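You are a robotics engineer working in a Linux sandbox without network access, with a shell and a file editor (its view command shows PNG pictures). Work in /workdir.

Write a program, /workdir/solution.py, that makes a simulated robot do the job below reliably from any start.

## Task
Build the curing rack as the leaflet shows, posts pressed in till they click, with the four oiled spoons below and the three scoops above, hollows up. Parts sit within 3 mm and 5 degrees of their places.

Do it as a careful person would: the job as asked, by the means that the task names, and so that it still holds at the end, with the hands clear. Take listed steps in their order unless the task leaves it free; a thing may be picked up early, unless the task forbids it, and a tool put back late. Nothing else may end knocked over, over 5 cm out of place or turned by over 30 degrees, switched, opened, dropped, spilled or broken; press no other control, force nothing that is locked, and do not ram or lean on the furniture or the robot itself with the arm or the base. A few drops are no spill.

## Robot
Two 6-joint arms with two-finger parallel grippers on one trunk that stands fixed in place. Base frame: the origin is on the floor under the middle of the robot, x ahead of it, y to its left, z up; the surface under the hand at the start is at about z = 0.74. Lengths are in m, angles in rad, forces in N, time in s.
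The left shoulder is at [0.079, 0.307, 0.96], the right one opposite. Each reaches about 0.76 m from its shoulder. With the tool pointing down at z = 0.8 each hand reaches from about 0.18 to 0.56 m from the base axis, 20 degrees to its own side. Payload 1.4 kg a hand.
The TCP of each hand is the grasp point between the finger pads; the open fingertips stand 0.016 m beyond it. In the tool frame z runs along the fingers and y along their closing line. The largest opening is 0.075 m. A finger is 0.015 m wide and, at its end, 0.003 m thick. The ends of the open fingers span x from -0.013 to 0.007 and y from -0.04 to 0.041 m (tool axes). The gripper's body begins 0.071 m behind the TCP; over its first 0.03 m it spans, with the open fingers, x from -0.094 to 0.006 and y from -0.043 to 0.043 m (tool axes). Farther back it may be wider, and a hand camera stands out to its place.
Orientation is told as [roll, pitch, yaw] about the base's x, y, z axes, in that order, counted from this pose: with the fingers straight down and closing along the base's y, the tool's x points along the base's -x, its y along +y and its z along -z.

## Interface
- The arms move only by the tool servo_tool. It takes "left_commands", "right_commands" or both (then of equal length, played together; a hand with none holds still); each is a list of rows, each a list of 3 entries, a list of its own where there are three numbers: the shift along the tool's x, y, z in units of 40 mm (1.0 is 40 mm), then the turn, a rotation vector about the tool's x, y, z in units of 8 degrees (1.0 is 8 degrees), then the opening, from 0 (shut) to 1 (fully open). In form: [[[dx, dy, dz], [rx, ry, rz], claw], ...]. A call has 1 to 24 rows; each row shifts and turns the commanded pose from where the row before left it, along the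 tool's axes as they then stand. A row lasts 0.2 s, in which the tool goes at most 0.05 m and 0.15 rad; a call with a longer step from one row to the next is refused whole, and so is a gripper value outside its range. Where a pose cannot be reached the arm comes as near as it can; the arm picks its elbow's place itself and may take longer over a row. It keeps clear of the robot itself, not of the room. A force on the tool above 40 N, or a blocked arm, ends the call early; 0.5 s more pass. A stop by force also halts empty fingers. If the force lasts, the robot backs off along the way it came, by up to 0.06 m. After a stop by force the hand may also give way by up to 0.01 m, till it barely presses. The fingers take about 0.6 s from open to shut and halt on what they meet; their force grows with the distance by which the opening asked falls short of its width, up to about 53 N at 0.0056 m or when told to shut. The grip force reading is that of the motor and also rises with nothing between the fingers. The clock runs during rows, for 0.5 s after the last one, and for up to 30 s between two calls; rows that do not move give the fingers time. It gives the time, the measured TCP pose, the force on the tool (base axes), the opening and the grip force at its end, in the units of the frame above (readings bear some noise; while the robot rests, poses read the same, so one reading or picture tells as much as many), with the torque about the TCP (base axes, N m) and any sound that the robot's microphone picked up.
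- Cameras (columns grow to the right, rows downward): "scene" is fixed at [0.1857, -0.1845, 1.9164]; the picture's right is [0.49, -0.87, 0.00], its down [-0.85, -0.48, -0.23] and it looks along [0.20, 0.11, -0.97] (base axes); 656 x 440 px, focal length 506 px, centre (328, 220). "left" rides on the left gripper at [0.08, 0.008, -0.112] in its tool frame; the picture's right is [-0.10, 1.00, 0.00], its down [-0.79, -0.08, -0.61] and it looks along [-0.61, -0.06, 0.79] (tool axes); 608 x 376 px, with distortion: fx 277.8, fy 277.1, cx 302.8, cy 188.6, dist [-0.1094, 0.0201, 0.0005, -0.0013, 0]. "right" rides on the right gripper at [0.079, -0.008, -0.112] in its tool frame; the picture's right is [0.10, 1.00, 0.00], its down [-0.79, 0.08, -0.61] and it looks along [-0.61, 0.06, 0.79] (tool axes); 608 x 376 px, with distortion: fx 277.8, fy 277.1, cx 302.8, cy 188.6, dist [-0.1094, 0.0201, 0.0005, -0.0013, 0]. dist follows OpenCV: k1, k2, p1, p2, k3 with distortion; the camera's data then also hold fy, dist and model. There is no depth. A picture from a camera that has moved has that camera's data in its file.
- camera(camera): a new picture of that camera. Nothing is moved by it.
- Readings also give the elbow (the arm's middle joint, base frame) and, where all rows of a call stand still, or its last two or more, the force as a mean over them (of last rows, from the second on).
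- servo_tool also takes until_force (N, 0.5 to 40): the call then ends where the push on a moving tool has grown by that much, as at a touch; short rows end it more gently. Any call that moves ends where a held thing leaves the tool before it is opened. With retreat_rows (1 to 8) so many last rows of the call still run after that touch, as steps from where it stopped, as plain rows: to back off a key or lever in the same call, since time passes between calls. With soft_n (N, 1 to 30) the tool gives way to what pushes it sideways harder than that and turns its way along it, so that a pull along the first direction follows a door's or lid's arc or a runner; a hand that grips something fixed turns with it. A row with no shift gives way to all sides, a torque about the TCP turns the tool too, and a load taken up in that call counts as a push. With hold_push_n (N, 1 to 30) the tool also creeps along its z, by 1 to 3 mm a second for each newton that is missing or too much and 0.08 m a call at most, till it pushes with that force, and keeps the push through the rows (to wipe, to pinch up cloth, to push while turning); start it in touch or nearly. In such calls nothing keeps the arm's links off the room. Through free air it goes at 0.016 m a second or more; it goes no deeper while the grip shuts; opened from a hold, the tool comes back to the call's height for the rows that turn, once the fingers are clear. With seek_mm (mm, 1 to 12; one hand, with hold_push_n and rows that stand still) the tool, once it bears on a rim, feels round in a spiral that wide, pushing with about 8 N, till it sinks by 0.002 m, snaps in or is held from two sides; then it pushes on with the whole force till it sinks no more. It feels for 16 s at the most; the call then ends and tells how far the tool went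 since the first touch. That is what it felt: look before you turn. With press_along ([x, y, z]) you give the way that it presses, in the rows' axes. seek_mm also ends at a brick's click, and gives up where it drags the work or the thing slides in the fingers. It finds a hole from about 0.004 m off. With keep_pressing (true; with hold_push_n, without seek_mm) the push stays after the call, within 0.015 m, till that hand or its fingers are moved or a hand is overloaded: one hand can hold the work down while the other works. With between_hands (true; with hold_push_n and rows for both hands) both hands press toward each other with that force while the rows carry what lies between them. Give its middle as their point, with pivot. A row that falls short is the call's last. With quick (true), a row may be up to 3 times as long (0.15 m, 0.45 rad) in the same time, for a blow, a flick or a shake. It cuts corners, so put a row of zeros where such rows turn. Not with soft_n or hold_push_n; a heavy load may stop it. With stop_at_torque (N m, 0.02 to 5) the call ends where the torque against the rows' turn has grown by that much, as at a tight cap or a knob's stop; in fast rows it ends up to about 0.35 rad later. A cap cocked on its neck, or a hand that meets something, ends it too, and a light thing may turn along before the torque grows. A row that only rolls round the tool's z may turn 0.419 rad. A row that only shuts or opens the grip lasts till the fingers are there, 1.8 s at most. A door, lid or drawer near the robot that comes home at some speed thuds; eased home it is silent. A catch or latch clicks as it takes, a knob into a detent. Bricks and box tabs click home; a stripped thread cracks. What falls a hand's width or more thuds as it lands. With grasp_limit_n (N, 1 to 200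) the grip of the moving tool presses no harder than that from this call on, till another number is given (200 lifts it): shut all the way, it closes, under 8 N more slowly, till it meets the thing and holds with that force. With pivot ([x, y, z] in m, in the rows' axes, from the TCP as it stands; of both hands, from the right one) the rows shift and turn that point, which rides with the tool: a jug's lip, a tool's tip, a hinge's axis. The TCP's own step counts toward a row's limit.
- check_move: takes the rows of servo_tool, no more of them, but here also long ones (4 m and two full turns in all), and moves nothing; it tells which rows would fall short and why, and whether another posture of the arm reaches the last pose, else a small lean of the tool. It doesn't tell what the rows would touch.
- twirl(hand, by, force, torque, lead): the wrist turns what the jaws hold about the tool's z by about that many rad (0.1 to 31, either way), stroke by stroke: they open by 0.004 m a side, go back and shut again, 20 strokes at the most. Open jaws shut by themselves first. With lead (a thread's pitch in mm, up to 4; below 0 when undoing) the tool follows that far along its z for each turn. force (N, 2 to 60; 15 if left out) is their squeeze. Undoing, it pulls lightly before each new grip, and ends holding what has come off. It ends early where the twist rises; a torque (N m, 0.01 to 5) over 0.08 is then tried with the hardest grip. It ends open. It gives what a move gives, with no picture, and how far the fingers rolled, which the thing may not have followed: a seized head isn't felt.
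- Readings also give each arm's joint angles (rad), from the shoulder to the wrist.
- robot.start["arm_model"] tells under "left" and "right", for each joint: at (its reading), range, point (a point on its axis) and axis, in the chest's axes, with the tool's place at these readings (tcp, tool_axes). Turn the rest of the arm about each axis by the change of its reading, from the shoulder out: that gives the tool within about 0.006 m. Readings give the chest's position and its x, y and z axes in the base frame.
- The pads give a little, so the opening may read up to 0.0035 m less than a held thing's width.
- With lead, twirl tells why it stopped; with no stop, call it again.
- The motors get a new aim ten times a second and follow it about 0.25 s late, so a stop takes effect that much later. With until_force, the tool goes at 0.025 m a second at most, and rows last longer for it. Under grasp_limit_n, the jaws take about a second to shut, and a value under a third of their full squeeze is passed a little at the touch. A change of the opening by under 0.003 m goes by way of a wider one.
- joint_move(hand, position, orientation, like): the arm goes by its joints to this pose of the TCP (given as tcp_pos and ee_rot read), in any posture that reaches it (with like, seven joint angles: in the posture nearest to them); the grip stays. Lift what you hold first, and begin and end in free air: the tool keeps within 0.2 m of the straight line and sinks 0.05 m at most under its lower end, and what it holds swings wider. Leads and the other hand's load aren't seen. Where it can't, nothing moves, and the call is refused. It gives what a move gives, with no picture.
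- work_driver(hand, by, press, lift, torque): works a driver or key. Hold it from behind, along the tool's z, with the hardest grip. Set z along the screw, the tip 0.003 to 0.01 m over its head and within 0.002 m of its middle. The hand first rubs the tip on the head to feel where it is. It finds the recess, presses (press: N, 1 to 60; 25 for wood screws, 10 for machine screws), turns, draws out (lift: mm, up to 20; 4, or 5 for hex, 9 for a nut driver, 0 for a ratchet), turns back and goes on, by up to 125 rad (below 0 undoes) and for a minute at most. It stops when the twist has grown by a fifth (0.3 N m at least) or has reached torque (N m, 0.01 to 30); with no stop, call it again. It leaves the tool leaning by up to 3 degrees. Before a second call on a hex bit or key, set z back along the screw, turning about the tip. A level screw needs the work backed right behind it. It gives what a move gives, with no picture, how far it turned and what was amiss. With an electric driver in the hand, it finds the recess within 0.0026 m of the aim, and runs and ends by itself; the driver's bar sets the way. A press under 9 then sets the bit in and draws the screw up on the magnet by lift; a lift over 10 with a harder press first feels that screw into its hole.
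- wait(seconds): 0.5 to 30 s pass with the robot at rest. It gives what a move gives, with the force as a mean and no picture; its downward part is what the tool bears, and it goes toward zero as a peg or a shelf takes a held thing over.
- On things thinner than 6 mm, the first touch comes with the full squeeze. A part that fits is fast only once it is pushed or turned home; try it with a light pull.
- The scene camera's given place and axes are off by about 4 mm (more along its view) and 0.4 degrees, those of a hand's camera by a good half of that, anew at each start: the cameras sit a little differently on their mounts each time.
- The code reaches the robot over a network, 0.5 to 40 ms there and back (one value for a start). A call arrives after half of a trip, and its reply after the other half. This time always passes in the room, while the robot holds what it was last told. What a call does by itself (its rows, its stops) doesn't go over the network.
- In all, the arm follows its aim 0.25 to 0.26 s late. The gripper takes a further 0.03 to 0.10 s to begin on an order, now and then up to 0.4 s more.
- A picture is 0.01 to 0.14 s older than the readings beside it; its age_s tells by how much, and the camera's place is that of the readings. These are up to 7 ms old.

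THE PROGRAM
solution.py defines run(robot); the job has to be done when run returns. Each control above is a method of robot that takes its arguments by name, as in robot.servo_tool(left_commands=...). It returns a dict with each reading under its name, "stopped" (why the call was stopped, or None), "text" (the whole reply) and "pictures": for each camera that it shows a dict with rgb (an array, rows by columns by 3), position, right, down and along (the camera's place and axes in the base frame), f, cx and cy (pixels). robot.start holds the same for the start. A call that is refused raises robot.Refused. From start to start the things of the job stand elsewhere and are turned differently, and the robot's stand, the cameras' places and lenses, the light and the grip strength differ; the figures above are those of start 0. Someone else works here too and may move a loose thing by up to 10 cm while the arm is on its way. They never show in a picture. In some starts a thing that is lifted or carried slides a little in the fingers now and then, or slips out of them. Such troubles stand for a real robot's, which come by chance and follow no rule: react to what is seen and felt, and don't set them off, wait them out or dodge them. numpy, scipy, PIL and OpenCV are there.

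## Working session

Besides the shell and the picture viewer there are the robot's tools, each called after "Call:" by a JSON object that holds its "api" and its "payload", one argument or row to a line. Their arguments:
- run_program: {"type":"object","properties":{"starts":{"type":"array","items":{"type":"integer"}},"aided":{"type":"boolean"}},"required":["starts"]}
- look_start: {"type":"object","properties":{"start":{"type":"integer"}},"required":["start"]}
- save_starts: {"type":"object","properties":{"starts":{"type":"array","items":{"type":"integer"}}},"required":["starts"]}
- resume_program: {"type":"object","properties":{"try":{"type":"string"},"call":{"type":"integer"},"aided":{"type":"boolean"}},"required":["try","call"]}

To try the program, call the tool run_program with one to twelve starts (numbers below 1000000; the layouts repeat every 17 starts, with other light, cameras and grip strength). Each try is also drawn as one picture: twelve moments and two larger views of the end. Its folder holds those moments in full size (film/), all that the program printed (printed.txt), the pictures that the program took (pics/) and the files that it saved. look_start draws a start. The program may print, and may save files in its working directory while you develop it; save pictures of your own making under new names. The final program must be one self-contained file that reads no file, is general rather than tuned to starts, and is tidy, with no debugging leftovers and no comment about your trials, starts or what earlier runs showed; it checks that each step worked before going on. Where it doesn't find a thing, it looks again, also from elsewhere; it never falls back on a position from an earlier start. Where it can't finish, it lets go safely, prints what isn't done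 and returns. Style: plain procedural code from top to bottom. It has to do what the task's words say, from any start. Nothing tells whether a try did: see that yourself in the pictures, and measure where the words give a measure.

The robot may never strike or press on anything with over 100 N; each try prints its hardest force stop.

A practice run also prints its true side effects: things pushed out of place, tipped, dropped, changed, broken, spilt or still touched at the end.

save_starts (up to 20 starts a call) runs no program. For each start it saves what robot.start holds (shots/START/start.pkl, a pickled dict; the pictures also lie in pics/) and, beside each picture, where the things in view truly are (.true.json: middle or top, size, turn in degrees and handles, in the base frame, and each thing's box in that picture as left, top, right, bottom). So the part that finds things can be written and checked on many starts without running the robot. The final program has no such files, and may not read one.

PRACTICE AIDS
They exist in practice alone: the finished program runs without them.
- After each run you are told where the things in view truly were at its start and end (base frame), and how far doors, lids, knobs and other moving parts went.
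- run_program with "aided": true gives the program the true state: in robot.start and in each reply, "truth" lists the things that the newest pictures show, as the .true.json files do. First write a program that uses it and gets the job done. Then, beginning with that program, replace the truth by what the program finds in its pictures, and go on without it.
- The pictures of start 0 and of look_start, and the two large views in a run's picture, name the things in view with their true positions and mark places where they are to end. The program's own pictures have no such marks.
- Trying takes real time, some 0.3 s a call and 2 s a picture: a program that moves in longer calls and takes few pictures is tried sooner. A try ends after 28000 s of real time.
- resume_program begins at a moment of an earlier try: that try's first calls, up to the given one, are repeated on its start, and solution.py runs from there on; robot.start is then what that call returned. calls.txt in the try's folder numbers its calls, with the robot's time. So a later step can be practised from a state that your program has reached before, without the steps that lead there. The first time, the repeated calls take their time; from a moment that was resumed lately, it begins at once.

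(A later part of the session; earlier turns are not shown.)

```bash
cd /workdir; awk 'length>120{print FILENAME": "FNR": "length}' src/*.py; grep -n '#' src/*.py | grep -v '# ------' ; grep -n 'print(' src/*.py; python3 -m pyflakes dev/sol.py 2>&1 | head; cat dev/hook.py | head -80
```

```text
src/55_plan.py: 56: 122
src/60_move.py: 183: 124
src/60_move.py: 218: 122
src/90_run.py: 122: 124
src/30_estimate.py:2:#
src/30_estimate.py:3:# A thing is a dict with its kind, its pose on its parent (None, the board, a tool, ...) and its
src/30_estimate.py:4:# slot in the covariance. A tool has 18 numbers there: errors of its joints' zeros, errors that
src/30_estimate.py:5:# depend on the posture, and the error of its base.
src/40_fit.py:2:#
src/40_fit.py:3:# Colours are (brightness, redness, blueness) as logarithms, relative to the table's colour.
src/40_fit.py:4:# For each material: the colour of a level face, that of an upright one, and their spread.
src/55_plan.py:2:#
src/55_plan.py:3:# Arms and what they carry are covered with balls (x, y, z, radius), other things with boxes.
src/55_plan.py:33:NECK_WIDTHS = {"spoon": 20, "scoop": 23}  # the fingers meet the shoulders of the bowl
src/80_handle.py:6:END_ON_BIAS = 0.6  # a scoop lies so much farther along than the hand's camera makes it seem
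src/90_run.py:122:    steps = [posts, bowl_comb, handle_comb, spoons, spacers, spoons] + upper_tier  # spoons: checked before they are covered
src/50_find.py:77:def footprint(kind, pose, origin, size, cell=CELL):
src/50_find.py:87:    return cv2.dilate(footprint("board", state["board"]["pose"], MAP_CORNER, MAP_SHAPE), np.ones((41, 41))) > 0
src/50_find.py:98:        inside = footprint(kind, turn(2, yaw * DEG) @ attitude, -half * cell, (2 * half + 1,) * 2, cell)
src/50_find.py:254:                share *= 1 - footprint(thing["kind"], world_pose(thing), MAP_CORNER, MAP_SHAPE)
src/90_run.py:114:            print("Nothing is done: the board was not found.")
src/90_run.py:128:    print("These steps are not done: " + ", ".join(undone) + "." if undone else "The rack is built.")
python3.13: No module named pyflakes


# ---- development only
import pickle as _pk, time as _tm, sys as _sys, os as _os, traceback as _tb
np.set_printoptions(precision=1, suppress=True, linewidth=200)
_CAP = 2800
_N = dict(calls=0, looks=0, f=None, t=0)
def _say(*a): print(f"[{_N['calls']} {_N['t']:.0f}s]", *a, file=_N['f'], flush=True)
class _Rec:
    def __init__(s, r):
        s.r = r; s.start = r.start; s.Refused = r.Refused; s.f = open('log.pkl', 'wb'); s.put('start', {}, r.start)
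    def put(s, name, kw, rep):
        rep = dict(rep); rep.pop('text', None) if name == 'camera' else None
        rep['pictures'] = {c: dict(p, rgb=cv2.imencode('.png', p['rgb'], [cv2.IMWRITE_PNG_COMPRESSION, 1])[1]) for c, p in rep.get('pictures', {}).items()}
        _pk.dump((name, kw, rep), s.f); s.f.flush()
    def __getattr__(s, name):
        def f(**kw):
            rep = getattr(s.r, name)(**kw); s.put(name, kw, rep); _N['calls'] += 1; _N['t'] = rep.get('time', _N['t'])
            if _N['t'] > _CAP: raise TimeoutError('cap')
            if rep.get('stopped'): _say('   STOPPED', rep['stopped'])
            if rep.get('heard'): _say('   HEARD', rep['heard'])
            for l in rep.get('text', '').split('\n'):
                if 'out of reach' in l.lower(): _say('   TEXT', l[:200])
            return rep
        return f
def _dump(state, fn, *more):
    _pk.dump((dict(state, robot=None, reply={k: v for k, v in state['reply'].items() if k != 'pictures'}, **({} if fn.startswith('ck') else dict(field=None, table=None, heights=None))),) + more, open(fn, 'wb'))
def _tw(P): t = twist_of(P); return np.r_[t[:3], t[3:] / DEG]
def _wrap(name):
    def deco(g):
        f = globals()[name]; globals()[name] = lambda *a, **k: g(f, *a, **k)
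    return deco
@_wrap('look')
def _(f, state, hand, focus=()):
    before = [(t, t['pose']) for t in focus]; tp = state['tools'][hand]['pose']; _N['looks'] += 1
    n = _N['calls'] + 1; _dump(state, f"lk/{n}.pkl", hand, list(focus))
    v = f(state, hand, focus); n, _N['calls'] = _N['calls'], n
    _say('  look', hand, 'tool', _tw(inverse(tp) @ state['tools'][hand]['pose']), *[f"{t['kind']} {_tw(inverse(p) @ t['pose'])}" for t, p in before])
    im = cv2.resize(v['rgb'].clip(0, 255).astype('u1')[:, :, ::-1], None, fx=1.5, fy=1.5, interpolation=cv2.INTER_CUBIC)
    sc = stage(state, v); cam = world_pose(state['tools'][hand]['camera'])
    for i in range(len(sc)):
        e = outline(sc, i, v, cam, 120)
        if e is not None:
            pl, w = edge_peaks(v, e, 3)
            for p, k in zip(e['pixels'], (w * np.exp(-.5 * (pl / .8) ** 2)).max(1)):
                cv2.circle(im, tuple(int(x) for x in np.round(((p + .5) * 1.5 - .5) * 8)), 6, (255, 80, 0) if k > .4 else (0, 0, 255), -1, cv2.LINE_AA, 3)
    cv2.imwrite(f"lk/{_N['calls']}.jpg", im); _N['calls'] = n
    return v
@_wrap('forget')
def _(f, state, thing): _say('  FORGET', thing['kind'], world_pose(thing)[:3, 3]); return f(state, thing)
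@_wrap('settle')
def _(f, state, hand, pose, *a):
    T = state['tools'][hand]; m0 = miss(T, pose); c0 = _N['calls']; _N['quiet'] = 1; f(state, hand, pose, *a); _N['quiet'] = 0
    _say('    settle', m0, '->', miss(T, pose), twist_of(T['pose'] @ inverse(pose))[3:] / DEG, 'n', _N['calls'] - c0, f"e{T['angles'][2]:.2f}")
@_wrap('lower')
def _(f, state, hand, pose):
    T = state['tools'][hand]; m0 = miss(T, pose); _N['quiet'] = 1; r = f(state, hand, pose); _N['quiet'] = 0
    _say('    lower', m0, '->', miss(T, pose), twist_of(T['pose'] @ inverse(pose))[3:] / DEG, 'F', np.array(state['reply'][hand + '_wrist_force'])); return r
@_wrap('slide')
def _(f, state, hand, pose, *a, **k):
    r = f(state, hand, pose, *a, **k); T = state['tools'][hand]
    if _N.get('quiet'): return r
    _say('    slide', pose[:3, 3], 'err', T['pose'][:3, 3] - pose[:3, 3], _tw(inverse(pose) @ T['pose'])[3:], 'F', np.array(state['reply'][hand + '_wrist_force'])); return r
@_wrap('travel')
def _(f, state, hand, pose, *a):
    r = f(state, hand, pose, *a); _say('  travel', hand, pose[:3, 3], r, 'err', state['tools'][hand]['pose'][:3, 3] - pose[:3, 3]); return r
@_wrap('set_claw')
def _(f, state, hand, opening, **k):
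    r = f(state, hand, opening, **k); _say('    claw', round(opening, 1), '->', round(state['tools'][hand]['opening'], 1)); return r
@_wrap('plan_fetch')
def _(f, state, things, goals):
    _dump(state, f"ck{_N['calls']}.pkl"); r = f(state, things, goals)
    if r is None: _say('PLAN NONE', goals[0]['kind'])
    else:
        P = world_pose(r['thing']) @ r['grip']
        _say('PLAN', goals[0]['kind'], goals[0]['pose'][:3, 3], r['hand'], 'at', P[:3, 3], f"tilt {np.arccos(-P[2, 2]) / DEG:.0f} pinch {r['pinch']} w {r['widths'][1]:.1f} cost {r['cost']:.1f} skew {r['skew']:.0f} roll {np.arcsin(P[2, 1]) / DEG:.0f}")
    return r
@_wrap('press')
def _(f, state, hand, goal):
    d = globals()['drive']; T = state['tools'][hand]; p0 = goal_pose(goal)
```

```bash
cd /workdir/dev; python3 ov.py $(cd ../runs; ls -d 023_*) 2>&1 | cut -c1-420 | tail -60
```

```text
== 023_start136 SURVEY missing [] T[1.2 0.3] ASIDE | 59 pos:r30 snap [0.4 0.4]F | 123 pos:r20 snap [0.7 0.9]F | 164 pos:r10 snap [0.4 0.4]F | 203 pos:r8 snap [0.6 0.7]F i (386s) | 256 spobowcom:r30 FORGET@259:spoon !pick ID3-> [] | 268 spobowcom:r30 [0.8 0.1]F i (456s) | 302 spohancom:r10 [0.3 0.3]F i (512s) | 341 spo:l3s3 !pick | 346 spo:r42 [0.3 0.6] | 386 spo:l38 [1.2 0.4] | 423 spo:l30 [0.4 0.2] | 457 spo:l20 [0.
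== 023_start137 SURVEY missing [] | 36 pos:r40 snap [0.2 0.2]F | 70 pos:r30 snap [0.7 0.8]F | 112 pos:r10 snap [0.3 0.4]F | 163 pos:r10 snap [0.3 0.3]F i (314s) | 201 spobowcom:r20 FORGET@210:spoon !pick ID3-> [] | 219 spobowcom:r20 FORGET@222:spoon !pick ID3-> [] | 231 spobowcom:r30 [0.1 0.3]F i (426s) | 273 spohancom:r10 [0.2 0.3]F i (493s) | 322 spo:l4 T[0.5 0.7] | 346 spo:l20 [0.1 1 ] | 381 spo:l10 [0.5 0.5] | 44
== 023_start138 SURVEY missing [] | 36 pos:l65 snap [0.1 0.1]F | 89 pos:r40 snap [0.1 0.1]F | 139 pos:r10 snap [0.3 0.2]F | 170 pos:r10 snap [0.3 0.4]F i (336s) | 216 spobowcom:l10 [0.1 0.3]F i (390s) | 254 spohancom:r10 [0.4 0.2]F i (449s) | 294 spo:l3 T[1.4 0.3] | 319 spo:r10 [0.8 0.7] | 359 spo:l2 [1 0.7] | 390 spo:l12 [1 0.5] | 450 spo:l10 [0.2 1.1] i (705s) | 487 spa:l12 [0.3 0.3]F | 526 spa:l0 [0.7 0.1]F | 552 
== 023_start141 SURVEY missing [] | 36 pos:l30 snap [0.5 0.7]F | 72 pos:l40 snap [0.4 0.5]F | 101 pos:r20 snap [0.5 0.6]F | 134 pos:r10 snap [0.2 0.3]F i (307s) | 194 spobowcom:l10 [0.5 0.2]F i (371s) | 237 spohancom:r30 [0.9 0.2]F i (427s) | 275 spo:l10 [0.4 0.3] | 307 spo:l10 [1.6 0.4] | 336 spo:l10 [0.9 0.3] | 372 spo:l10 [0.3 0.5] i (605s) | 407 spa:l38 [0.4 0.3]F | 433 spa:l0 [1.3 0.2]F | 459 spa:l30 [1.4 0.4]F 
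== 023_start143 SURVEY missing [] | 36 pos:l30 snap [0.3 0.2]F | 75 pos:l30 snap [0.2 0.2]F | 107 pos:l30 snap [0 0.1]F | 149 pos:r30 snap [0.1 0.2]F i (318s) | 202 spobowcom:l0 FORGET@205:spoon !pick ID3-> [] | 214 spobowcom:l20 [0.5 0.2]F i (392s) | 249 spohancom:l10 [0.2 0.3]F i (447s) | 288 spo:l1 T[0.9 0.5] | 309 spo:l10 [0.7 0.2] | 341 spo:l42 !pick | 344 spo:l10 [1 0.4] | 375 spo:l10 [0.7 0.2] | 405 PLAN NONE 
== 023_start146 SURVEY missing [] | 36 pos:l65 snap [0.1 0.1]F | 110 pos:r40 snap [0.3 0.3]F | 164 pos:r20 snap [0.7 0.8]F | 205 pos:r10 snap [0.3 0.3]F i (371s) | 244 spobowcom:l38 [0.4 0.2]F i (434s) | 286 spohancom:r29s13 [0.5 0.2]F i (514s) | 343 spo:l20 [1.1 0.3] | 372 spo:l10 [0.3 0.3] | 408 spo:l10 [0.3 0.2] | 437 spo:l10 [0.2 0.4] i (706s) | 487 spa:l10 [0.9 0.4]F | 517 spa:l0 [0.9 0.1]F | 544 spa:r25 FORGET@
== 023_start147 SURVEY missing [] T[1.9 0.3] ASIDE | 59 pos:r50 snap [0.3 0.3]F | 108 pos:r40 snap [0.4 0.5]F | 148 pos:r20 snap [0.7 0.9]F | 187 pos:r8 snap [1.3 1.6]F i (352s) | 231 spobowcom:l30 [0.2 0.1]F i (419s) | 276 spohancom:r10 [1.2 0.3]F i (485s) | 322 spo:l10 [0.8 1.2] | 367 spo:l10 [0.9 0.6] | 405 spo:l29 [0.4 0.6] | 462 spo:l10 [1 0.4] i (733s) | 516 spa:l0 [0.8 0.1]F | 544 spa:l0 [0.9 0.3]F | 574 spa:r
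== 023_start148 SURVEY missing [] | 36 pos:r50 snap [0.7 0.7]F | 90 pos:r30 snap [0.6 0.7]F | 132 pos:r19 snap [0.5 0.6]F | 197 pos:r10 snap [0.5 0.7]F i (359s) STRAIGHTEN | 257 spobowcom:r45 [0.7 0.1]F i (461s) | 305 spohancom:r10 [0.5 0.2]F i (512s) | 341 spo:l45 [0.6 0.5] | 377 spo:l31 [0.2 0.3] | 412 spo:l30 [0.2 0.5] | 439 spo:l20 [0.7 0.3] i (692s) | 473 spa:l38 [0.5 0.2]F | 505 spa:l10 [1.3 0.2]F | 537 spa:r30
== 023_start149 SURVEY missing [] | 36 pos:r40 snap [1.4 1.6]F | 80 pos:r27 snap [0.5 0.6]F | 112 pos:r16 snap [0.3 0.3]F | 148 pos:r10 snap [0.4 0.5]F i (310s) | 192 spobowcom:l10 FORGET@197:spoon !pick ID3-> [] | 206 spobowcom:l30 [0.3 0.3]F i (407s) | 253 spohancom:r10 [0.5 0.1]F i (460s) | 289 spo:l20 [0.3 0.3] | 324 spo:l10 [0.4 0.6] | 352 spo:l0 [0.7 0.5] | 384 spo:l10 [0.3 0.4] i (630s) | 415 spa:l10 [0.8 0.3]
== 023_start150 SURVEY missing [] | 36 pos:r40 snap [0.2 0.2]F | 78 pos:r30 snap [0.4 0.4]F | 111 pos:r10 snap [0.1 0.1]F | 154 pos:r10 snap [1.3 1.6]F i (317s) | 199 spobowcom:l12 [0.4 0.2]F i (377s) STRAIGHTEN | 260 spohancom:r10 [0.7 0.3]F i (464s) | 295 spo:l11 T[1.3 0.4] | 322 spo:r10 [0.1 0.9] | 364 spo:l11 [0.6 0.3] | 395 spo:l10 [1 0.6] i | 433 spo:r8s11 T[1.6 0.6] | 458 spo:l10 [0.9 0.3] i (773s) | 509 spa:l
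== 023_start151 SURVEY missing [] | 36 pos:l30 snap [0.7 0.8]F | 65 pos:l30 snap [0.5 0.6]F | 95 pos:r20 snap [0.8 1.1]F | 142 pos:r10 snap FORGET@173:spoon [0.1 0.2]F ID3-> [] i (303s) | 188 spobowcom:l0 [0.6 0.1]F i (360s) | 228 spohancom:r30 [0.5 0.3]F i (419s) | 267 spo:l6 T[1.8 0.3] | 291 spo:r20 [0.6 0.4] | 336 spo:l10 [0.9 0.3] | 374 spo:l10 [2.8 0.3] i | 424 spo:l10 [0.6 0.2] | 461 spo:l10 [0.2 0.4] i (752s) 
== 023_start152 SURVEY missing [] | 36 pos:r40 snap [0.3 0.3]F | 92 pos:r30 snap [1.1 1.3]F | 168 pos:r19 snap [1.2 1.3]F | 222 pos:r11 snap [0.2 0.2]F i (397s) | 266 spobowcom:r30 [0.1 0.2]F i (461s) STRAIGHTEN | 334 spohancom:r0 [0.7 0.2]F i (552s) | 370 spo:l45 [0.9 0.8] | 404 spo:l30 [1 0.4] | 438 spo:l20 [0.5 0.9] | 473 spo:l10 [0.9 0.3] i (762s) | 522 spa:l20 [0.2 0.4]F | 551 spa:l0 [0.8 0.1]F | 578 spa:r10 [1.
```

```bash
cd /workdir; cat src/20_shapes.py src/30_estimate.py
```

```text
# ---------------------------------------------------------------- shapes

TABLE, OAK, BEECH, DOWEL, PALE, HOLLOW, DARK, HOLE, BLACK, PAPER, STEEL, UNSEEN = range(12)


def block(low, high):
    return np.stack(grid(*zip(low, high)), -1).astype(float)


def oval(x, y, z, a, b, count=20):
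    angle = np.arange(count) * 2 * np.pi / count
    return np.stack([x + a * np.cos(angle), y + b * np.sin(angle), np.full(count, z)], -1)


def lathe(profile):
    return np.vstack([oval(0, 0, z, r, r, 16) for z, r in profile])


def solid(material, parts, holes=(), lining=HOLE, smooth=False, boxes=None, seams=()):
    """A shape made of convex parts; holes are (x, y, z, a, b) ovals on its level faces."""
    planes, starts, edges = [], [], []
    for corners in parts:
        hull = ConvexHull(corners)
        starts.append(sum(map(len, planes)))
        planes.append(np.unique(hull.equations.round(5), axis=0))
        face, k = np.nonzero(hull.neighbors > np.arange(len(hull.neighbors))[:, None])
        a = corners[hull.simplices[face, (k + 1) % 3]]
        b = corners[hull.simplices[face, (k + 2) % 3]]
        n, m = hull.equations[face, :3], hull.equations[hull.neighbors[face, k], :3]
        seam = np.isin(a[:, 0], seams) & (a[:, 0] == b[:, 0])
        bend = (n * m).sum(1)
        edges.append(np.c_[a, b, n, m, bend < 0.8][(bend < 0.99999) & ~seam])
    middle = np.vstack(parts)[:, 2].mean()
    for hole in holes:
        rim = oval(*hole, 32)
        normal = np.tile([0, 0, np.sign(hole[2] - middle)], (len(rim), 1))
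        edges.append(np.c_[rim, np.roll(rim, 1, 0), normal, normal, np.ones(len(rim))])
    edges = np.vstack(edges)
    along = edges[:, 3:6] - edges[:, :3]
    count = np.ceil(length(along) / 2).astype(int)
    index = np.repeat(np.arange(len(edges)), count)
    share = np.concatenate([(np.arange(n) + 0.5) / n for n in count])
    corners = np.vstack(parts)
    boxes = np.array(boxes or [(p.min(0), p.max(0)) for p in parts], float)
    planes, starts = np.vstack(planes).astype(np.float32), np.array(starts)
    scatter = np.random.default_rng(0).uniform(corners.min(0), corners.max(0), (800, 3))
    inside = np.maximum.reduceat(scatter @ planes[:, :3].T + planes[:, 3], starts, 1).min(1) < -0.4
    return dict(material=material, lining=lining, smooth=smooth, holes=holes, corners=corners,
                planes=planes, starts=starts, low=corners.min(0), high=corners.max(0),
                parts=parts, boxes=boxes, inside=scatter[inside][:100],
                points=edges[index, :3] + share[:, None] * along[index],
                tangents=unit(along)[index], spans=(length(along) / count)[index],
                normals=edges[index, 6:12].reshape(-1, 2, 3), sharp=edges[index, 12] > 0)


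def board_shape():
    rim = np.vstack([oval(x, y, z, 8, 8, 16) for x in (-134, 134) for y in (-67, 67) for z in (0, 18)])
    return solid(OAK, [rim], [(u, v, 18, 5.4, 5.4) for u, v in POST_SPOTS])


def comb_shape(notches, top, bottom):
    feet = [-137.5] + [u + s * bottom for u in notches for s in (-1, 1)] + [137.5]
    crowns = [-137.5] + [u + s * top for u in notches for s in (-1, 1)] + [137.5]
    teeth = [np.array([(x, y, z) for z, ends in ((14, feet), (22, crowns))
                       for x in ends[i:i + 2] for y in (-11, 11)], float)
             for i in range(0, len(feet), 2)]
    holes = [(u, 0, z, 6.7, 6.7) for u in (-122, 122) for z in (0, 22)]
    return solid(BEECH, [block((-137.5, -11, 0), (137.5, 11, 14))] + teeth, holes,
                 boxes=[((-137.5, -11, 0), (137.5, 11, 22))])


def carved_shape(sections, bowl, hollow, squareness):
    """Handle sections are (x, y, half width, bottom, top), bowl slices (x, y, z, a, b)."""
    circle = oval(0, 0, 0, 1, 1, 16)[:, :2].round(6)
    across, up = (np.sign(circle) * abs(circle) ** squareness).T
    rings = [np.c_[np.full(16, x), y + w * across, (high + low + (high - low) * up) / 2]
             for x, y, w, low, high in sections]
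    parts = [np.vstack(rings[:4])] + [np.vstack(pair) for pair in zip(rings[3:], rings[4:])]
    parts.append(np.vstack([oval(*level, 24) for level in bowl]))
    return solid(PALE, parts, [hollow], HOLLOW, True, seams=[s[0] for s in sections[3:]])


def rest_shape(gauge):
    rails = [block((-135, y - 7, 0), (135, y + 7, 13.5)) for y in (-gauge / 2, gauge / 2)]
    ties = [block((x - 7, 7 - gauge / 2, 0), (x + 7, gauge / 2 - 7, 5)) for x in (-125, 125)]
    return solid(DARK, rails + ties)


def finger_shape(levels, side):
    """Levels are (z, front x, back x, inner y, outer y) in the tool's axes, for the shut hand."""
    slices = [block((front, inner, z), (back, outer, z)) * [1, side, 1]
              for z, front, back, inner, outer in levels]
    return solid(STEEL, [np.vstack(pair) for pair in zip(slices, slices[1:])])


POST_SPOTS = [(-122, 39), (122, 39), (-122, -39), (122, -39)]
SPOON_SPOTS = (-75, -25, 25, 75)
SCOOP_SPOTS = (-66, 0, 66)
HOLDER_SPOTS = (-75, -25, 25, 75)
BOARD_TOP = 18
POST_LENGTH = 98
POST_SEAT = 6
POST_TRAVEL = 3
HOLDER_FLOOR = 6
FINGER = [(15.4, -4.2, 5.9, 0.1, 2.4), (11.3, -7.4, 6.9, 0, 3), (3.3, -14.8, 6.9, 0, 4.5),
          (-8.7, -25.1, 6.9, 0.45, 6.4), (-22.7, -35.3, 6.9, 1.1, 11.2), (-35.7, -46.1, 6.9, 1.7, 16.9),
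          (-48.7, -76, 6.9, 3, 22.3), (-60, -92, 6.9, 3.5, 27)]
SPOON = ([(-86, 0.1, 3, 3.3, 9.1), (-84, 0.1, 6.4, 1.5, 10.4), (-78, -0.1, 8.9, 0.4, 10.2),
          (-50, -1.1, 7.7, 0.4, 10), (-15, -0.7, 6, 1, 9.4), (15, 0.5, 4.3, 1, 11.3),
          (24, 0.8, 7.2, 0.4, 11.9), (36, 1, 14.9, 1.5, 11.9)],
         [(57, 0, 0, 17, 9.9), (56.8, 0, 4, 22.8, 14.7), (57.1, 0.1, 8, 26.5, 18.6), (56.9, 0.3, 12, 28.8, 20.5)],
         (56.5, 0.45, 12, 24.7, 16.6), 0.56)
SCOOP = ([(-56.8, -0.2, 5.6, 2.3, 11.7), (-55, -0.4, 7.6, 0.4, 12.1), (-50, -0.6, 9.5, 0.1, 12),
          (-35, -0.8, 9.2, 0.1, 12.2), (-22, -0.7, 7.9, 0.1, 14.2), (-10, -0.4, 6.7, 0.1, 18.1),
          (-1, -0.2, 8.4, 0.1, 19.8), (10, 0.1, 17.2, 1, 19.9)],
         [(30, 0, 0, 14, 12.5), (29.6, 0, 6, 20.8, 17), (29.9, 0, 13, 24.8, 21.8), (29.9, 0.2, 20, 27.1, 24.7)],
         (29.7, 0.1, 20, 22.7, 20.1), 0.46)
SHAPES = {
    "board": board_shape(),
    "post": solid(DOWEL, [lathe([(0, 3.5), (1.5, 5), (12, 5)]), lathe([(12, 6), (91, 6), (94.6, 5.35), (98, 3)])],
                  smooth=True),
    "spacer": solid(DARK, [lathe([(0, 12), (26, 12)])], [(0, 0, z, 6.7, 6.7) for z in (0, 26)], BLACK, True),
    "spoon bowl comb": comb_shape(SPOON_SPOTS, 22.5, 12.5),
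    "spoon handle comb": comb_shape(SPOON_SPOTS, 11.5, 8.5),
    "scoop bowl comb": comb_shape(SCOOP_SPOTS, 22.5, 12.5),
    "scoop handle comb": comb_shape(SCOOP_SPOTS, 13.7, 10.7),
    "spoon": carved_shape(*SPOON),
    "scoop": carved_shape(*SCOOP),
    "spoon rest": rest_shape(107),
    "scoop rest": rest_shape(71),
    "holder": solid(DARK, [block((-100, -20, 0), (100, 20, 18))]),
    "leaflet": solid(PAPER, [block((-210, 0, -1), (210, 300, 0))], boxes=[((-215, -5, -150), (215, 305, 2))]),
    "finger+": finger_shape(FINGER, 1),
    "finger-": finger_shape(FINGER, -1),
    "palm": solid(UNSEEN, [block((-95, -70, -100), (9, 70, -57))], boxes=[((-95, -50, -260), (105, 50, -57))]),
}


# ---------------------------------------------------------------- the estimate
#
# A thing is a dict with its kind, its pose on its parent (None, the board, a tool, ...) and its
# slot in the covariance. A tool has 18 numbers there: errors of its joints' zeros, errors that
# depend on the posture, and the error of its base.

ZERO_SIGMA = np.full(6, 1.3 * DEG)
WOBBLE_SIGMA = np.array([0.07, 0.1, 0.1, 0.15, 0.15, 0.15]) * DEG
WOBBLE_RANGE = np.array([0.03, 0.5, 0.5, 0.5, 0.3, 0.3])
BASE_SIGMA = np.array([1.5, 1.5, 2.5, 0.6 * DEG, 0.6 * DEG, 0.01 * DEG])
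MOUNT_SIGMA = np.array([2.5, 2.5, 2.5, 0.3 * DEG, 0.3 * DEG, 0.3 * DEG])
FLAT_SIGMA = np.array([6, 6, 0.15, 0.1 * DEG, 0.1 * DEG, 4 * DEG])


def new_slot(state, sigma):
    start = len(state["covariance"])
    state["covariance"] = np.pad(state["covariance"], (0, len(sigma)))
    slot = slice(start, start + len(sigma))
    state["covariance"][slot, slot] = np.diag(np.square(sigma))
    return slot


def add_thing(state, kind, pose, sigma, parent=None):
    thing = dict(kind=kind, pose=pose, parent=parent, slot=new_slot(state, sigma),
                 failures=0, fast=False, seen=False, doubtful=False, tumbled=kind == "post" and parent is None)
    state["things"].append(thing)
    return thing


def remove_thing(state, thing):
    state["things"] = [t for t in state["things"] if t is not thing and t["parent"] is not thing]


def is_among(thing, things):
    return any(thing is other for other in things)


def things_of(state, *kinds):
    return [t for t in state["things"] if t["kind"] in kinds]


def in_hand(thing):
    return "hand" in (thing["parent"] or {})


def world_pose(thing):
    return thing["pose"] if thing["parent"] is None else world_pose(thing["parent"]) @ thing["pose"]


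def middle_of(thing):
    shape = SHAPES[thing["kind"]]
    return apply(world_pose(thing), (shape["low"] + shape["high"])[None] / 2)[0]


def set_pose(state, thing, pose, parent, sigma, axes=None):
    """Forgets what was known of a thing. Sigma is along its own axes or those of the pose axes."""
    thing["pose"] = pose if parent is None else inverse(world_pose(parent)) @ pose
    thing["parent"] = parent
    spread = np.diag(sigma) if axes is None else adjoint(inverse(pose) @ axes) * sigma
    slot, covariance = thing["slot"], state["covariance"]
    covariance[slot, :] = covariance[:, slot] = 0
    covariance[slot, slot] = spread @ spread.T


def loosen(state, thing, sigma, axes=None):
    """Allows for a thing having moved by about sigma."""
    spread = np.diag(sigma) if axes is None else adjoint(inverse(world_pose(thing)) @ axes) * sigma
    state["covariance"][thing["slot"], thing["slot"]] += spread @ spread.T


def pose_tool(tool):
    """Sets a tool's true pose, and how it depends on the arm's errors, from the joint readings."""
    base = true_base(tool)
    frames = joint_frames(base, true_angles(tool))
    tool["pose"] = frames[-1]
    back = inverse(frames[-1])
    joints = np.array([adjoint(back @ f)[:, 3 + axis] for f, axis in zip(frames, JOINT_AXES)]).T
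    tool["jacobian"] = np.hstack([joints, joints, adjoint(back @ base)])


def true_base(tool):
    return tool["base"] @ motion(tool["errors"][12:])


def true_angles(tool):
    return tool["angles"] + tool["droop"] + tool["errors"][:6] + tool["errors"][6:12]


def readings_for(tool, angles):
    """The joint readings at which the arm truly stands in a posture."""
    return angles - droop(angles) - tool["errors"][:6] - tool["errors"][6:12]


def unsettle(state, tool, kept=np.zeros(6), size=1.0):
    """Lets what is known of the errors that depend on an arm's posture and load fade."""
    wobble = slice(tool["slot"].start + 6, tool["slot"].start + 12)
    covariance = state["covariance"]
    covariance[wobble, :] *= kept[:, None]
    covariance[:, wobble] *= kept
    covariance[wobble, wobble] += np.diag((size * WOBBLE_SIGMA) ** 2 * (1 - kept ** 2))
    tool["errors"][6:12] *= kept
    pose_tool(tool)


def set_posture(state, hand, angles, opening):
    tool = state["tools"][hand]
    kept = np.exp(-length(angles - tool["angles"]) / WOBBLE_RANGE)
    tool.update(angles=angles, droop=droop(angles), opening=opening)
    for finger, side in zip(tool["fingers"], (1, -1)):
        finger["pose"] = shift(0, side * opening / 2, 0)
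    unsettle(state, tool, kept)


def jacobian(state, thing, frame):
    """How the numbers of the estimate move a thing, as a motion in the axes of frame."""
    result = np.zeros((6, len(state["covariance"])))
    back = inverse(frame)
    while thing is not None:
        if thing["slot"] is not None:
            result[:, thing["slot"]] = adjoint(back @ world_pose(thing)) @ thing.get("jacobian", np.eye(6))
        thing = thing["parent"]
    return result


def fuse(state, rows, information, gradient):
    """Kalman update with a measurement of the motion rows @ numbers."""
    spread = state["covariance"] @ rows.T
    gain = spread @ np.linalg.inv(np.eye(6) + information @ rows @ spread)
    change = gain @ gradient
    covariance = state["covariance"] - gain @ information @ spread.T
    state["covariance"] = (covariance + covariance.T) / 2
    for tool in state["tools"].values():
        tool["errors"] += change[tool["slot"]]
        pose_tool(tool)
    for thing in state["things"] + [tool["camera"] for tool in state["tools"].values()]:
        if thing["slot"] is not None:
            thing["pose"] = thing["pose"] @ motion(change[thing["slot"]])


def read_pose(reply, hand):
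    pose = shift(*np.array(reply[hand + "_tcp_pos"]) * 1000 - [0, 0, TABLE_HEIGHT])
    pose[:3, :3] = Rotation.from_euler("xyz", reply[hand + "_ee_rot"]).as_matrix()
    return pose @ turn(1, np.pi)


def read_camera(picture):
    pose = shift(*np.array(picture["position"]) * 1000 - [0, 0, TABLE_HEIGHT])
    u, _, v = np.linalg.svd(np.array([picture["right"], picture["down"], picture["along"]]).T)
    pose[:3, :3] = u @ v
    return pose


def listen(state, reply):
    state["snaps"] += any(sound in str(reply.get("heard")) for sound in ("snap", "click"))


def take_readings(state, reply):
    state["reply"] = reply
    for hand, tool in state["tools"].items():
        angles, _ = joint_angles(tool["base"], read_pose(reply, hand))
        set_posture(state, hand, angles, 1000 * reply[hand + "_gripper_width"])


def new_state(robot):
    start = robot.start
    state = dict(robot=robot, covariance=np.zeros((0, 0)), things=[], lost=[], missed=[], tools={},
                 snaps=0, surveys=0, random=np.random.default_rng(0))
    chest = np.array(start["chest position"]) * 1000 - [0, 0, TABLE_HEIGHT]
    for hand, side in SIDE.items():
        mount = inverse(read_pose(start, hand)) @ read_camera(start["pictures"][hand])
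        tool = dict(hand=hand, parent=None, base=shift(*chest + [60, 300 * side, 0]), mount=mount,
                    slot=new_slot(state, np.r_[ZERO_SIGMA, WOBBLE_SIGMA, BASE_SIGMA]),
                    errors=np.zeros(18), angles=np.zeros(6), command=read_pose(start, hand),
                    claw=1.0, held=None, tints=[], barred=[])
        tool["camera"] = dict(parent=tool, pose=mount, slot=new_slot(state, MOUNT_SIGMA))
        parts = [dict(kind=kind, parent=tool, pose=np.eye(4), slot=None)
                 for kind in ("finger+", "finger-", "palm")]
        tool["fingers"] = parts[:2]
        state["things"] += parts
        state["tools"][hand] = tool
    state["board"] = add_thing(state, "board", shift(z=-100), np.zeros(6))
    state["board"]["adrift"] = False
    take_readings(state, start)
    return state
```

```bash
cd /workdir; cat src/50_find.py
```

```text
# ---------------------------------------------------------------- finding things

CELL = 2.5
MAP_CORNER = np.array([130.0, -800.0])
MAP_SHAPE = (288, 680)
FIELD_CELL = np.array([5.0, 5.0, 10.0])
NOTHING = 255
COMBS = ("spoon bowl comb", "spoon handle comb", "scoop bowl comb", "scoop handle comb")
CARVED = ("spoon", "scoop")
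STOCK = {"post": 4, "spacer": 4, "spoon": 4, "scoop": 3, "holder": 1, "spoon rest": 1, "scoop rest": 1,
         **dict.fromkeys(COMBS, 1)}
RACK_LEVELS = {"spoon": [27], "scoop": [75], **dict.fromkeys(COMBS, [BOARD_TOP, 66])}
SEARCH_SIGMA = np.array([5, 5, 0.15, 0.1 * DEG, 0.1 * DEG, 3 * DEG])
ASKEW_SIGMA = np.array([5, 5, 5, 14 * DEG, 6 * DEG, 4 * DEG])
SEAT_SIGMA = np.array([1, 1, 1, DEG, DEG, 1e-3])
LEAST_SUPPORT = {**dict.fromkeys(STOCK, 0.33), "post": 0.5}


def map_points(height, stride=1):
    x, y = np.meshgrid(*[np.arange(0, n, stride) * CELL for n in MAP_SHAPE], indexing="ij")
    return np.stack([x + MAP_CORNER[0], y + MAP_CORNER[1], np.full(x.shape, float(height))], -1)


def owners(state, view, things):
    """For each pixel, whether one of the things should show there or close by."""
    camera = world_pose(recall(state, view))
    width, height = view["size"] // 4
    pixels = np.stack(grid(np.arange(height), np.arange(width))[::-1], -1) * 4 + 1.5
    lens = np.array([[view["f"], 0, view["cx"]], [0, view["fy"], view["cy"]], [0, 0, 1]])
    rays = cv2.undistortPoints(pixels[:, None], lens, np.array(view["dist"], float))[:, 0]
    rays = unit(np.c_[rays, np.ones(len(rays))]) @ camera[:3, :3].T
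    hit = cast([(t, world_pose(t)) for t in things], camera[:3, 3], rays)[1] >= 0
    hit = cv2.dilate(hit.reshape(height, width).astype(np.uint8), np.ones((3, 3)))
    return cv2.resize(hit, tuple(view["size"]), interpolation=cv2.INTER_NEAREST) > 0


def labels_of(state, view):
    """The material that each pixel looks like; NOTHING where the hand itself shows."""
    if "labels" not in view:
        colour = log_colour(view["rgb"])
        best = np.full(colour.shape[:2], 14, np.float32)
        labels = np.full(colour.shape[:2], UNSEEN, np.uint8)
        for material, face, label in ((TABLE, 0, TABLE), (OAK, 0, OAK), (BEECH, 0, BEECH), (PALE, 0, PALE),
                                      (HOLLOW, 0, HOLLOW), (DARK, 0, DARK), (DARK, 1, DARK),
                                      (BEECH, 1, HOLE), (PAPER, 0, PAPER), (STEEL, 1, STEEL)):
            expected = log_colour(np.minimum(plain_colour(LOOKS[material, face] + view["table"]), 255))
            misfit = np.square((colour - expected.astype(np.float32)) / LOOKS[material, 2].astype(np.float32))
            misfit = misfit[..., 0] * (0.4 if material == TABLE else 1) + misfit[..., 1] + misfit[..., 2]
            labels[misfit < best] = label
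            best = np.minimum(best, misfit)
        tool = state["tools"][view["hand"]]
        labels[owners(state, view, [t for t in state["things"] if t["parent"] is tool])] = NOTHING
        view["labels"] = labels
    return view["labels"]


def look_up(state, view, image, points):
    """An image's values where points show in a view, and how well it sees them."""
    camera = world_pose(recall(state, view))
    pixels = project(view, apply(inverse(camera), points).astype(np.float32))
    values = cv2.remap(image, pixels[..., 0], pixels[..., 1], cv2.INTER_NEAREST, borderValue=NOTHING)
    drop = camera[2, 3] - points[..., 2]
    return values, (values != NOTHING) * (np.maximum(drop, 0) / length(points - camera[:3, 3])) ** 6


def top_view(state, views, height, materials):
    """Seen from above: the share of each map cell at a height that shows the materials."""
    points = map_points(height)
    found, seen = np.zeros((2,) + MAP_SHAPE, np.float32)
    for view in views:
        labels, weight = look_up(state, view, labels_of(state, view), points)
        found += weight * np.isin(labels, materials)
        seen += weight
    return found / (seen + 0.01), seen


def footprint(kind, pose, origin, size, cell=CELL):
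    mask = np.zeros(size, np.uint8)
    for part in SHAPES[kind]["parts"]:
        corners = (apply(pose, part)[:, :2] - origin) / cell
        cv2.fillConvexPoly(mask, cv2.convexHull(np.round(corners[:, ::-1] * 16).astype(np.int32)), 1, shift=4)
    return mask


def near_board(state):
    """The cells of the map within 50 mm of the board."""
    return cv2.dilate(footprint("board", state["board"]["pose"], MAP_CORNER, MAP_SHAPE), np.ones((41, 41))) > 0


def candidates(share, kind, attitude, yaws, count, least):
    """The poses at which a thing's footprint best matches a top view, with their scores."""
    radius = length(apply(attitude, SHAPES[kind]["corners"])[:, :2]).max() + 12
    stride = 2 if radius > 110 else 1
    share, cell = cv2.blur(share, (2 * stride - 1,) * 2)[::stride, ::stride], CELL * stride
    half, margin = int(radius / cell) + 1, np.ones((8 // stride + 1,) * 2)
    best, best_yaw = np.zeros((2,) + share.shape, np.float32)
    for yaw in yaws:
        inside = footprint(kind, turn(2, yaw * DEG) @ attitude, -half * cell, (2 * half + 1,) * 2, cell)
        ring = cv2.dilate(inside, margin) - (cv2.dilate(inside, np.ones((3, 3))) if stride == 1 else inside)
        kernel = inside / inside.sum() - ring / ring.sum()
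        score = cv2.filter2D(share, -1, kernel.astype(np.float32), borderType=cv2.BORDER_CONSTANT)
        best_yaw[score > best] = yaw
        best = np.maximum(best, score)
    peaks = np.argwhere((best == cv2.dilate(best, margin)) & (best > least))
    found = [(best[i, j], shift(*MAP_CORNER + cell * np.array([i, j])) @ turn(2, best_yaw[i, j] * DEG))
             for i, j in peaks]
    return sorted(found, key=lambda f: -f[0])[:count]


def snapshot(state):
    movers = state["things"] + [tool["camera"] for tool in state["tools"].values()]
    return (state["covariance"].copy(), list(state["things"]), [(t, t["pose"]) for t in movers],
            [(tool, tool["errors"].copy(), tool["angles"], tool["opening"]) for tool in state["tools"].values()])


def restore(state, saved):
    state["covariance"], state["things"] = saved[0].copy(), list(saved[1])
    for thing, pose in saved[2]:
        thing["pose"] = pose
    for tool, errors, angles, opening in saved[3]:
        tool.update(errors=errors.copy(), angles=angles, droop=droop(angles), opening=opening)
        pose_tool(tool)


def best_views(state, views, kind, pose, count):
    """The views that show a thing at pose best, the best one first."""
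    points = apply(pose, SHAPES[kind]["points"][::max(1, len(SHAPES[kind]["points"]) // 60)])
    worth = []
    for view in views:
        weight = look_up(state, view, labels_of(state, view), points[None])[1]
        eye = world_pose(state["tools"][view["hand"]]["camera"])[:3, 3]
        worth.append((weight ** 0.3).mean() ** 2 / length(pose[:3, 3] - eye))
    return [views[i] for i in np.argsort(worth)[::-1][:count] if worth[i] > 0.15 * max(worth)]


def trial(state, views, kind, pose, sigma):
    """How well a thing near pose would explain the views (0 to 1), and its fitted pose."""
    saved = snapshot(state)
    thing = add_thing(state, kind, pose, sigma)
    shown, backed, votes = 0, 0, np.zeros(2)
    for repeat in range(2):
        for view in views:
            recall(state, view)
            fit = measure(state, thing, view, 110)
            if fit and fit["support"] > 0.25 and repeat == 0:
                accept(state, fit)
                ground(state, thing)
            if fit and repeat:
                shown, backed = shown + fit["shown"], backed + fit["shown"] * fit["support"]
                votes += presence(state, thing, view)
        if thing["pose"] is pose:
            break
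    pose = thing["pose"]
    restore(state, saved)
    return backed / (shown + 25) * min(1, (votes[0] + 1) / (votes.sum() + 1) / 0.9) ** 2, pose


def box_distance(boxes, points):
    """The distance of points from the nearest of some boxes, below zero inside one."""
    beyond = np.maximum(boxes[:, 0] - points[..., None, :], points[..., None, :] - boxes[:, 1])
    return (length(np.maximum(beyond, 0)) + np.minimum(beyond.max(-1), 0)).min(-1)


def depth_in(kind, pose, points):
    """The distance of points from a thing, below zero inside it."""
    local = apply(inverse(pose), points)
    if kind in ("post", "spacer"):
        local[..., 0], local[..., 1] = length(local[..., :2]), 0
    return box_distance(SHAPES[kind]["boxes"], local)


def taken(state, kind, pose):
    """Whether a thing at pose would lie within one that is known already."""
    points = apply(pose, SHAPES[kind]["inside"])
    for thing in state["things"]:
        alike = SHAPES[thing["kind"]]["material"] == SHAPES[kind]["material"]
        margin = -12 if thing["kind"] == "leaflet" else 9 * alike
        if (depth_in(thing["kind"], world_pose(thing), points) < margin).mean() > 0.5:
            return True
    return False


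def lowest_point(kind, pose):
    corners = apply(pose, SHAPES[kind]["corners"])
    return corners[corners[:, 2].argmin()]


def touch(state, thing, point, height):
    """Takes into account that a point of a thing is at a height."""
    information = np.diag([0, 0, 4.0, 0, 0, 0])
    fuse(state, jacobian(state, thing, shift(*point)), information, information[2] * (height - point[2]))


def ground(state, thing):
    """Takes into account that a thing cannot reach into the table."""
    point = lowest_point(thing["kind"], world_pose(thing))
    if point[2] < -0.5:
        touch(state, thing, point, 0)


def resting(kind, attitude, height=0.0):
    """The pose of a thing in an attitude with its middle over the origin, at a height."""
    corners = apply(attitude, SHAPES[kind]["corners"])
    low, high = corners.min(0), corners.max(0)
    return shift(*-(low + high)[:2] / 2, height - low[2]) @ attitude


def ways_to_lie(kind, tumbled):
    """For a kind: the materials that show, its footprint's attitude, its yaws, and what to try.

    Each try is a kind, a pose within the footprint's frame, and its spread along the table's axes.
    """
    level = np.eye(4)
    if kind in COMBS:
        rolls = (0, 90, -90, 180) if tumbled else (0,)
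        spread = SEARCH_SIGMA + tumbled * np.array([0, 0, 4, 3 * DEG, 3 * DEG, 0])
        return (BEECH, PALE), level, range(0, 180, 3), [
            (comb, resting(comb, turn(0, roll * DEG)), spread) for comb in COMBS for roll in rolls]
    if kind in CARVED:
        rolls = (0, 45, -45, 90, -90, 180) if tumbled else (0, 45, -45)
        return (PALE, HOLLOW), level, range(0, 360, 6), [
            (kind, resting(kind, turn(0, roll * DEG), 3 if roll else 8), ASKEW_SIGMA) for roll in rolls]
    if kind == "post":
        lying = resting(kind, turn(1, 90 * DEG))
        return (BEECH,), lying, range(0, 180, 6), [
            (kind, shift(z=z) @ turn(2, yaw * DEG) @ lying, ASKEW_SIGMA) for z in (0, BOARD_TOP) for yaw in (0, 180)]
    if kind == "spacer":
        lying = [turn(2, yaw * DEG) @ resting(kind, turn(1, 90 * DEG)) for yaw in range(105, 270, 30)]
        spread = SEARCH_SIGMA + [0, 0, 0, 0, 0, 10 * DEG]
        poses = [shift(z=z) @ pose for z in (0, BOARD_TOP) for pose in [level] + lying] if tumbled else [level]
        return (DARK,), level, [0], [(kind, pose, spread) for pose in poses]
    return (DARK,), level, range(0, 180, 3), [(kind, level, SEARCH_SIGMA * [2, 1, 1, 1, 1, 1])]


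def missing(state):
    """The kinds of the things that are not accounted for, one entry for each thing."""
    return [kind for kind, count in STOCK.items() for _ in range(count - len(things_of(state, kind)))]


def search(state, views, outlines, tumbled=False):
    """Adds the missing things that the views show; those of the given outlines compete."""
    saved, wanted, results = snapshot(state), missing(state), []
    on_the_rack = [(kind, level) for kind in outlines for level in RACK_LEVELS.get(kind, []) if tumbled]
    for kind, level in [(kind, 0) for kind in outlines] + on_the_rack:
        materials, attitude, yaws, tries = ways_to_lie(kind, tumbled)
        tries = [t for t in tries if t[0] in wanted]
        if not tries:
            continue
        height = level + 0.8 * apply(attitude, SHAPES[kind]["corners"])[:, 2].max() + 4
        share, _ = top_view(state, views, height, materials)
        share *= near_board(state) if level else np.kron(state["table"] > 0, np.ones((2, 2), bool))
        for thing in state["things"]:
            if SHAPES[thing["kind"]]["material"] in materials and not (level and middle_of(thing)[2] < level):
                share *= 1 - footprint(thing["kind"], world_pose(thing), MAP_CORNER, MAP_SHAPE)
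        count = sum(wanted.count(name) for name in {t[0] for t in tries}) + (10 if kind == "spacer" else 4)
        for score, place in candidates(share, kind, attitude, yaws, count, 0.2):
            place = shift(z=level) @ place
            chosen = best_views(state, views, kind, place @ attitude, 3)
            for name, pose, spread in tries:
                if not taken(state, name, place @ pose):
                    sigma = (abs(adjoint(inverse(pose))[3:, 3:]) @ spread.reshape(2, 3).T).T.ravel()
                    results.append((name, sigma) + trial(state, chosen, name, place @ pose, sigma))
    restore(state, saved)
    found = []
    for name, sigma, support, pose in sorted(results, key=lambda r: -r[2]):
        real = support > LEAST_SUPPORT[name] and lowest_point(name, pose)[2] > -4
        if real and name in missing(state) and not taken(state, name, pose):
            found.append(add_thing(state, name, pose, np.minimum(sigma, np.repeat([2, 5 * DEG], 3))))
    refine(state, views, found)


def refine(state, views, things):
    """Fits things to earlier views."""
    for view in views:
        recall(state, view)
        for thing in things:
            fit = measure(state, thing, view)
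            if fit and fit["support"] > 0.45 and fit["shown"] > 40 and fit["surprise"] < 30:
                accept(state, fit)
                ground(state, thing)


def find_board(state, views, least_views):
    """Finds the board and calibrates the arms on it, beginning with the clearest view. Tells if it could."""
    saved, board = snapshot(state), state["board"]
    guesses = []
    for view in views:
        share, _ = top_view(state, [view], BOARD_TOP, (OAK,))
        guesses += [(score, pose, view) for score, pose in
                    candidates(share, "board", np.eye(4), range(-140, -39, 5), 1, 0.2)]
    for _, pose, first in sorted(guesses, key=lambda g: -g[0])[:4]:
        restore(state, saved)
        set_pose(state, board, pose, None, np.array([25, 25, 0.05, 1e-4, 1e-4, 5 * DEG]))
        waiting, hands = [first] + [v for v in best_views(state, views, "board", pose, 9) if v is not first], []
        for least in (0.75, 0.65, 0.6):
            for view in list(waiting):
                recall(state, view)
                fit = measure(state, board, view)
                if fit and fit["support"] > least and fit["shown"] > (120 if view["hand"] in hands else 250):
                    accept(state, fit)
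                    waiting = [v for v in waiting if v is not view]
                    hands.append(view["hand"])
        if len(hands) >= least_views:
            return True
    restore(state, saved)
    return False


def find_leaflet(state, views):
    """Finds the leaflet by its foot, which stands behind the board."""
    share, _ = top_view(state, views, 10, (PAPER,))
    across, ahead = grid(np.arange(-240, 241, 10), np.arange(-30, 41, 10))
    inside = (abs(across) < 210) & (ahead > 0)
    weight = np.where(inside, 1 / inside.sum(), -1 / (~inside).sum())
    x, y, yaw = grid(np.arange(75, 330, 8), np.arange(-300, 301, 12), np.arange(-15, 16, 3))
    board = state["board"]["pose"]
    poses = shift(board[0, 3] + x, board[1, 3] + y) @ turn(2, (yaw - 90) * DEG)
    cells = (apply(poses, np.c_[across, ahead, 0 * ahead])[..., :2] - MAP_CORNER) / CELL
    scores = sample(share, cells[..., ::-1].astype(np.float32)) @ weight
    if scores.max() > 0.3:
        foot = poses[scores.argmax()]
        leaflet = add_thing(state, "leaflet", foot @ turn(0, 60 * DEG), np.zeros(6))
        loosen(state, leaflet, np.array([8, 6, 1, 2 * DEG, 0, 2 * DEG]), foot)
        for view in best_views(state, views, "leaflet", leaflet["pose"], 6) * 2:
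            recall(state, view)
            fit = measure(state, leaflet, view)
            if fit and fit["support"] > 0.3:
                accept(state, fit)


def find_posts(state, views):
    """Adds the missing posts that stand in the holder or in the board."""
    seats = [(holder, shift(x, 0, HOLDER_FLOOR)) for holder in things_of(state, "holder") for x in HOLDER_SPOTS]
    seats += [(state["board"], shift(u, v, POST_SEAT + POST_TRAVEL)) for u, v in POST_SPOTS]
    results = []
    for stand, seat in seats:
        pose = world_pose(stand) @ seat
        if "post" in missing(state) and not taken(state, "post", pose):
            chosen = best_views(state, views, "post", pose, 4)
            results.append((trial(state, chosen, "post", pose, SEAT_SIGMA)[0], stand, seat))
    for support, stand, seat in sorted(results, key=lambda r: -r[0]):
        if support > LEAST_SUPPORT["post"] and "post" in missing(state):
            refine(state, views, [add_thing(state, "post", seat, SEAT_SIGMA, stand)])


def obstacle_field(heights):
    """The distance of each cell from obstacles of the given heights and from the robot's stand."""
    heights = heights.copy()
    heights[:4, 60:260] = np.maximum(heights[:4, 60:260], 120)
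    heights[:1, 88:112] = heights[:1, 208:232] = 290
    free = np.arange(0, 380, FIELD_CELL[2]) >= heights[..., None]
    return np.minimum(distance_transform_edt(free, FIELD_CELL) - 6, 100).astype(np.int8)


def map_table(state, views):
    """Maps how far each cell lies inside the table's edge."""
    share, seen = top_view(state, views, 0, (TABLE,))
    green = cv2.morphologyEx(((share > 0.7) & (seen > 0.02)).astype(np.uint8), cv2.MORPH_OPEN, np.ones((5, 5)))
    pieces = cv2.connectedComponents(green)[1]
    joined = np.isin(pieces, pieces[near_board(state) & (pieces > 0)]).astype(np.uint8)
    table = cv2.fillConvexPoly(np.zeros(MAP_SHAPE, np.uint8), cv2.convexHull(cv2.findNonZero(joined)), 1)
    state["table"] = cv2.distanceTransform(table, cv2.DIST_L2, 3)[::2, ::2] * CELL


def map_obstacles(state, views):
    """Maps the height of whatever else stands on the table by carving out the free space."""
    levels = np.arange(5, 280, 15)
    points = np.vstack([map_points(z, 2) for z in levels])
    free = np.zeros(points.shape[:2], bool)
    for view in views:
        labels = labels_of(state, view)
        strange = (labels != TABLE) & ~owners(state, view, state["things"])
        strange = cv2.morphologyEx(strange.astype(np.uint8), cv2.MORPH_OPEN, np.ones((5, 5)))
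        free |= look_up(state, view, np.where(labels == NOTHING, NOTHING, strange).astype(np.uint8), points)[0] == 0
    solid_so_far = np.cumprod(~free.reshape((len(levels),) + state["table"].shape), 0)
    heights = np.r_[0, levels + 15][solid_so_far.sum(0)] * (state["table"] > 12)
    heights = cv2.morphologyEx(heights.astype(np.float32), cv2.MORPH_OPEN, np.ones((2, 2)))
    state["heights"] = heights
    state["field"] = obstacle_field(heights)


def find_parts(state, views, tumbled=False):
    """Adds whatever the views show of the missing things."""
    for outlines in (COMBS[:1], ["spoon", "scoop"], ["holder", "spoon rest", "scoop rest"]):
        search(state, views, outlines, tumbled)
    find_posts(state, views)
    search(state, views, ["spacer"], tumbled)
    if tumbled:
        search(state, views, ["post"], tumbled)


def take_stock(state, views):
    """Finds what the views show of the board, the leaflet, the rests and the parts. Tells if the board is there."""
    for view in views[::3]:
        recall(state, view)
        for finger in state["tools"][view["hand"]]["fingers"]:
            fit = measure(state, finger, view)
            if fit and fit["support"] > 0.45:
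                accept(state, fit)
    if not find_board(state, views, 3):
        return False
    for view in views:
        view.pop("labels", None)
    map_table(state, views)
    find_leaflet(state, views)
    for _ in range(2):
        find_parts(state, views)
    refine(state, views, [t for t in state["things"] if t["slot"] is not None and t["kind"] != "leaflet"])
    return True
```

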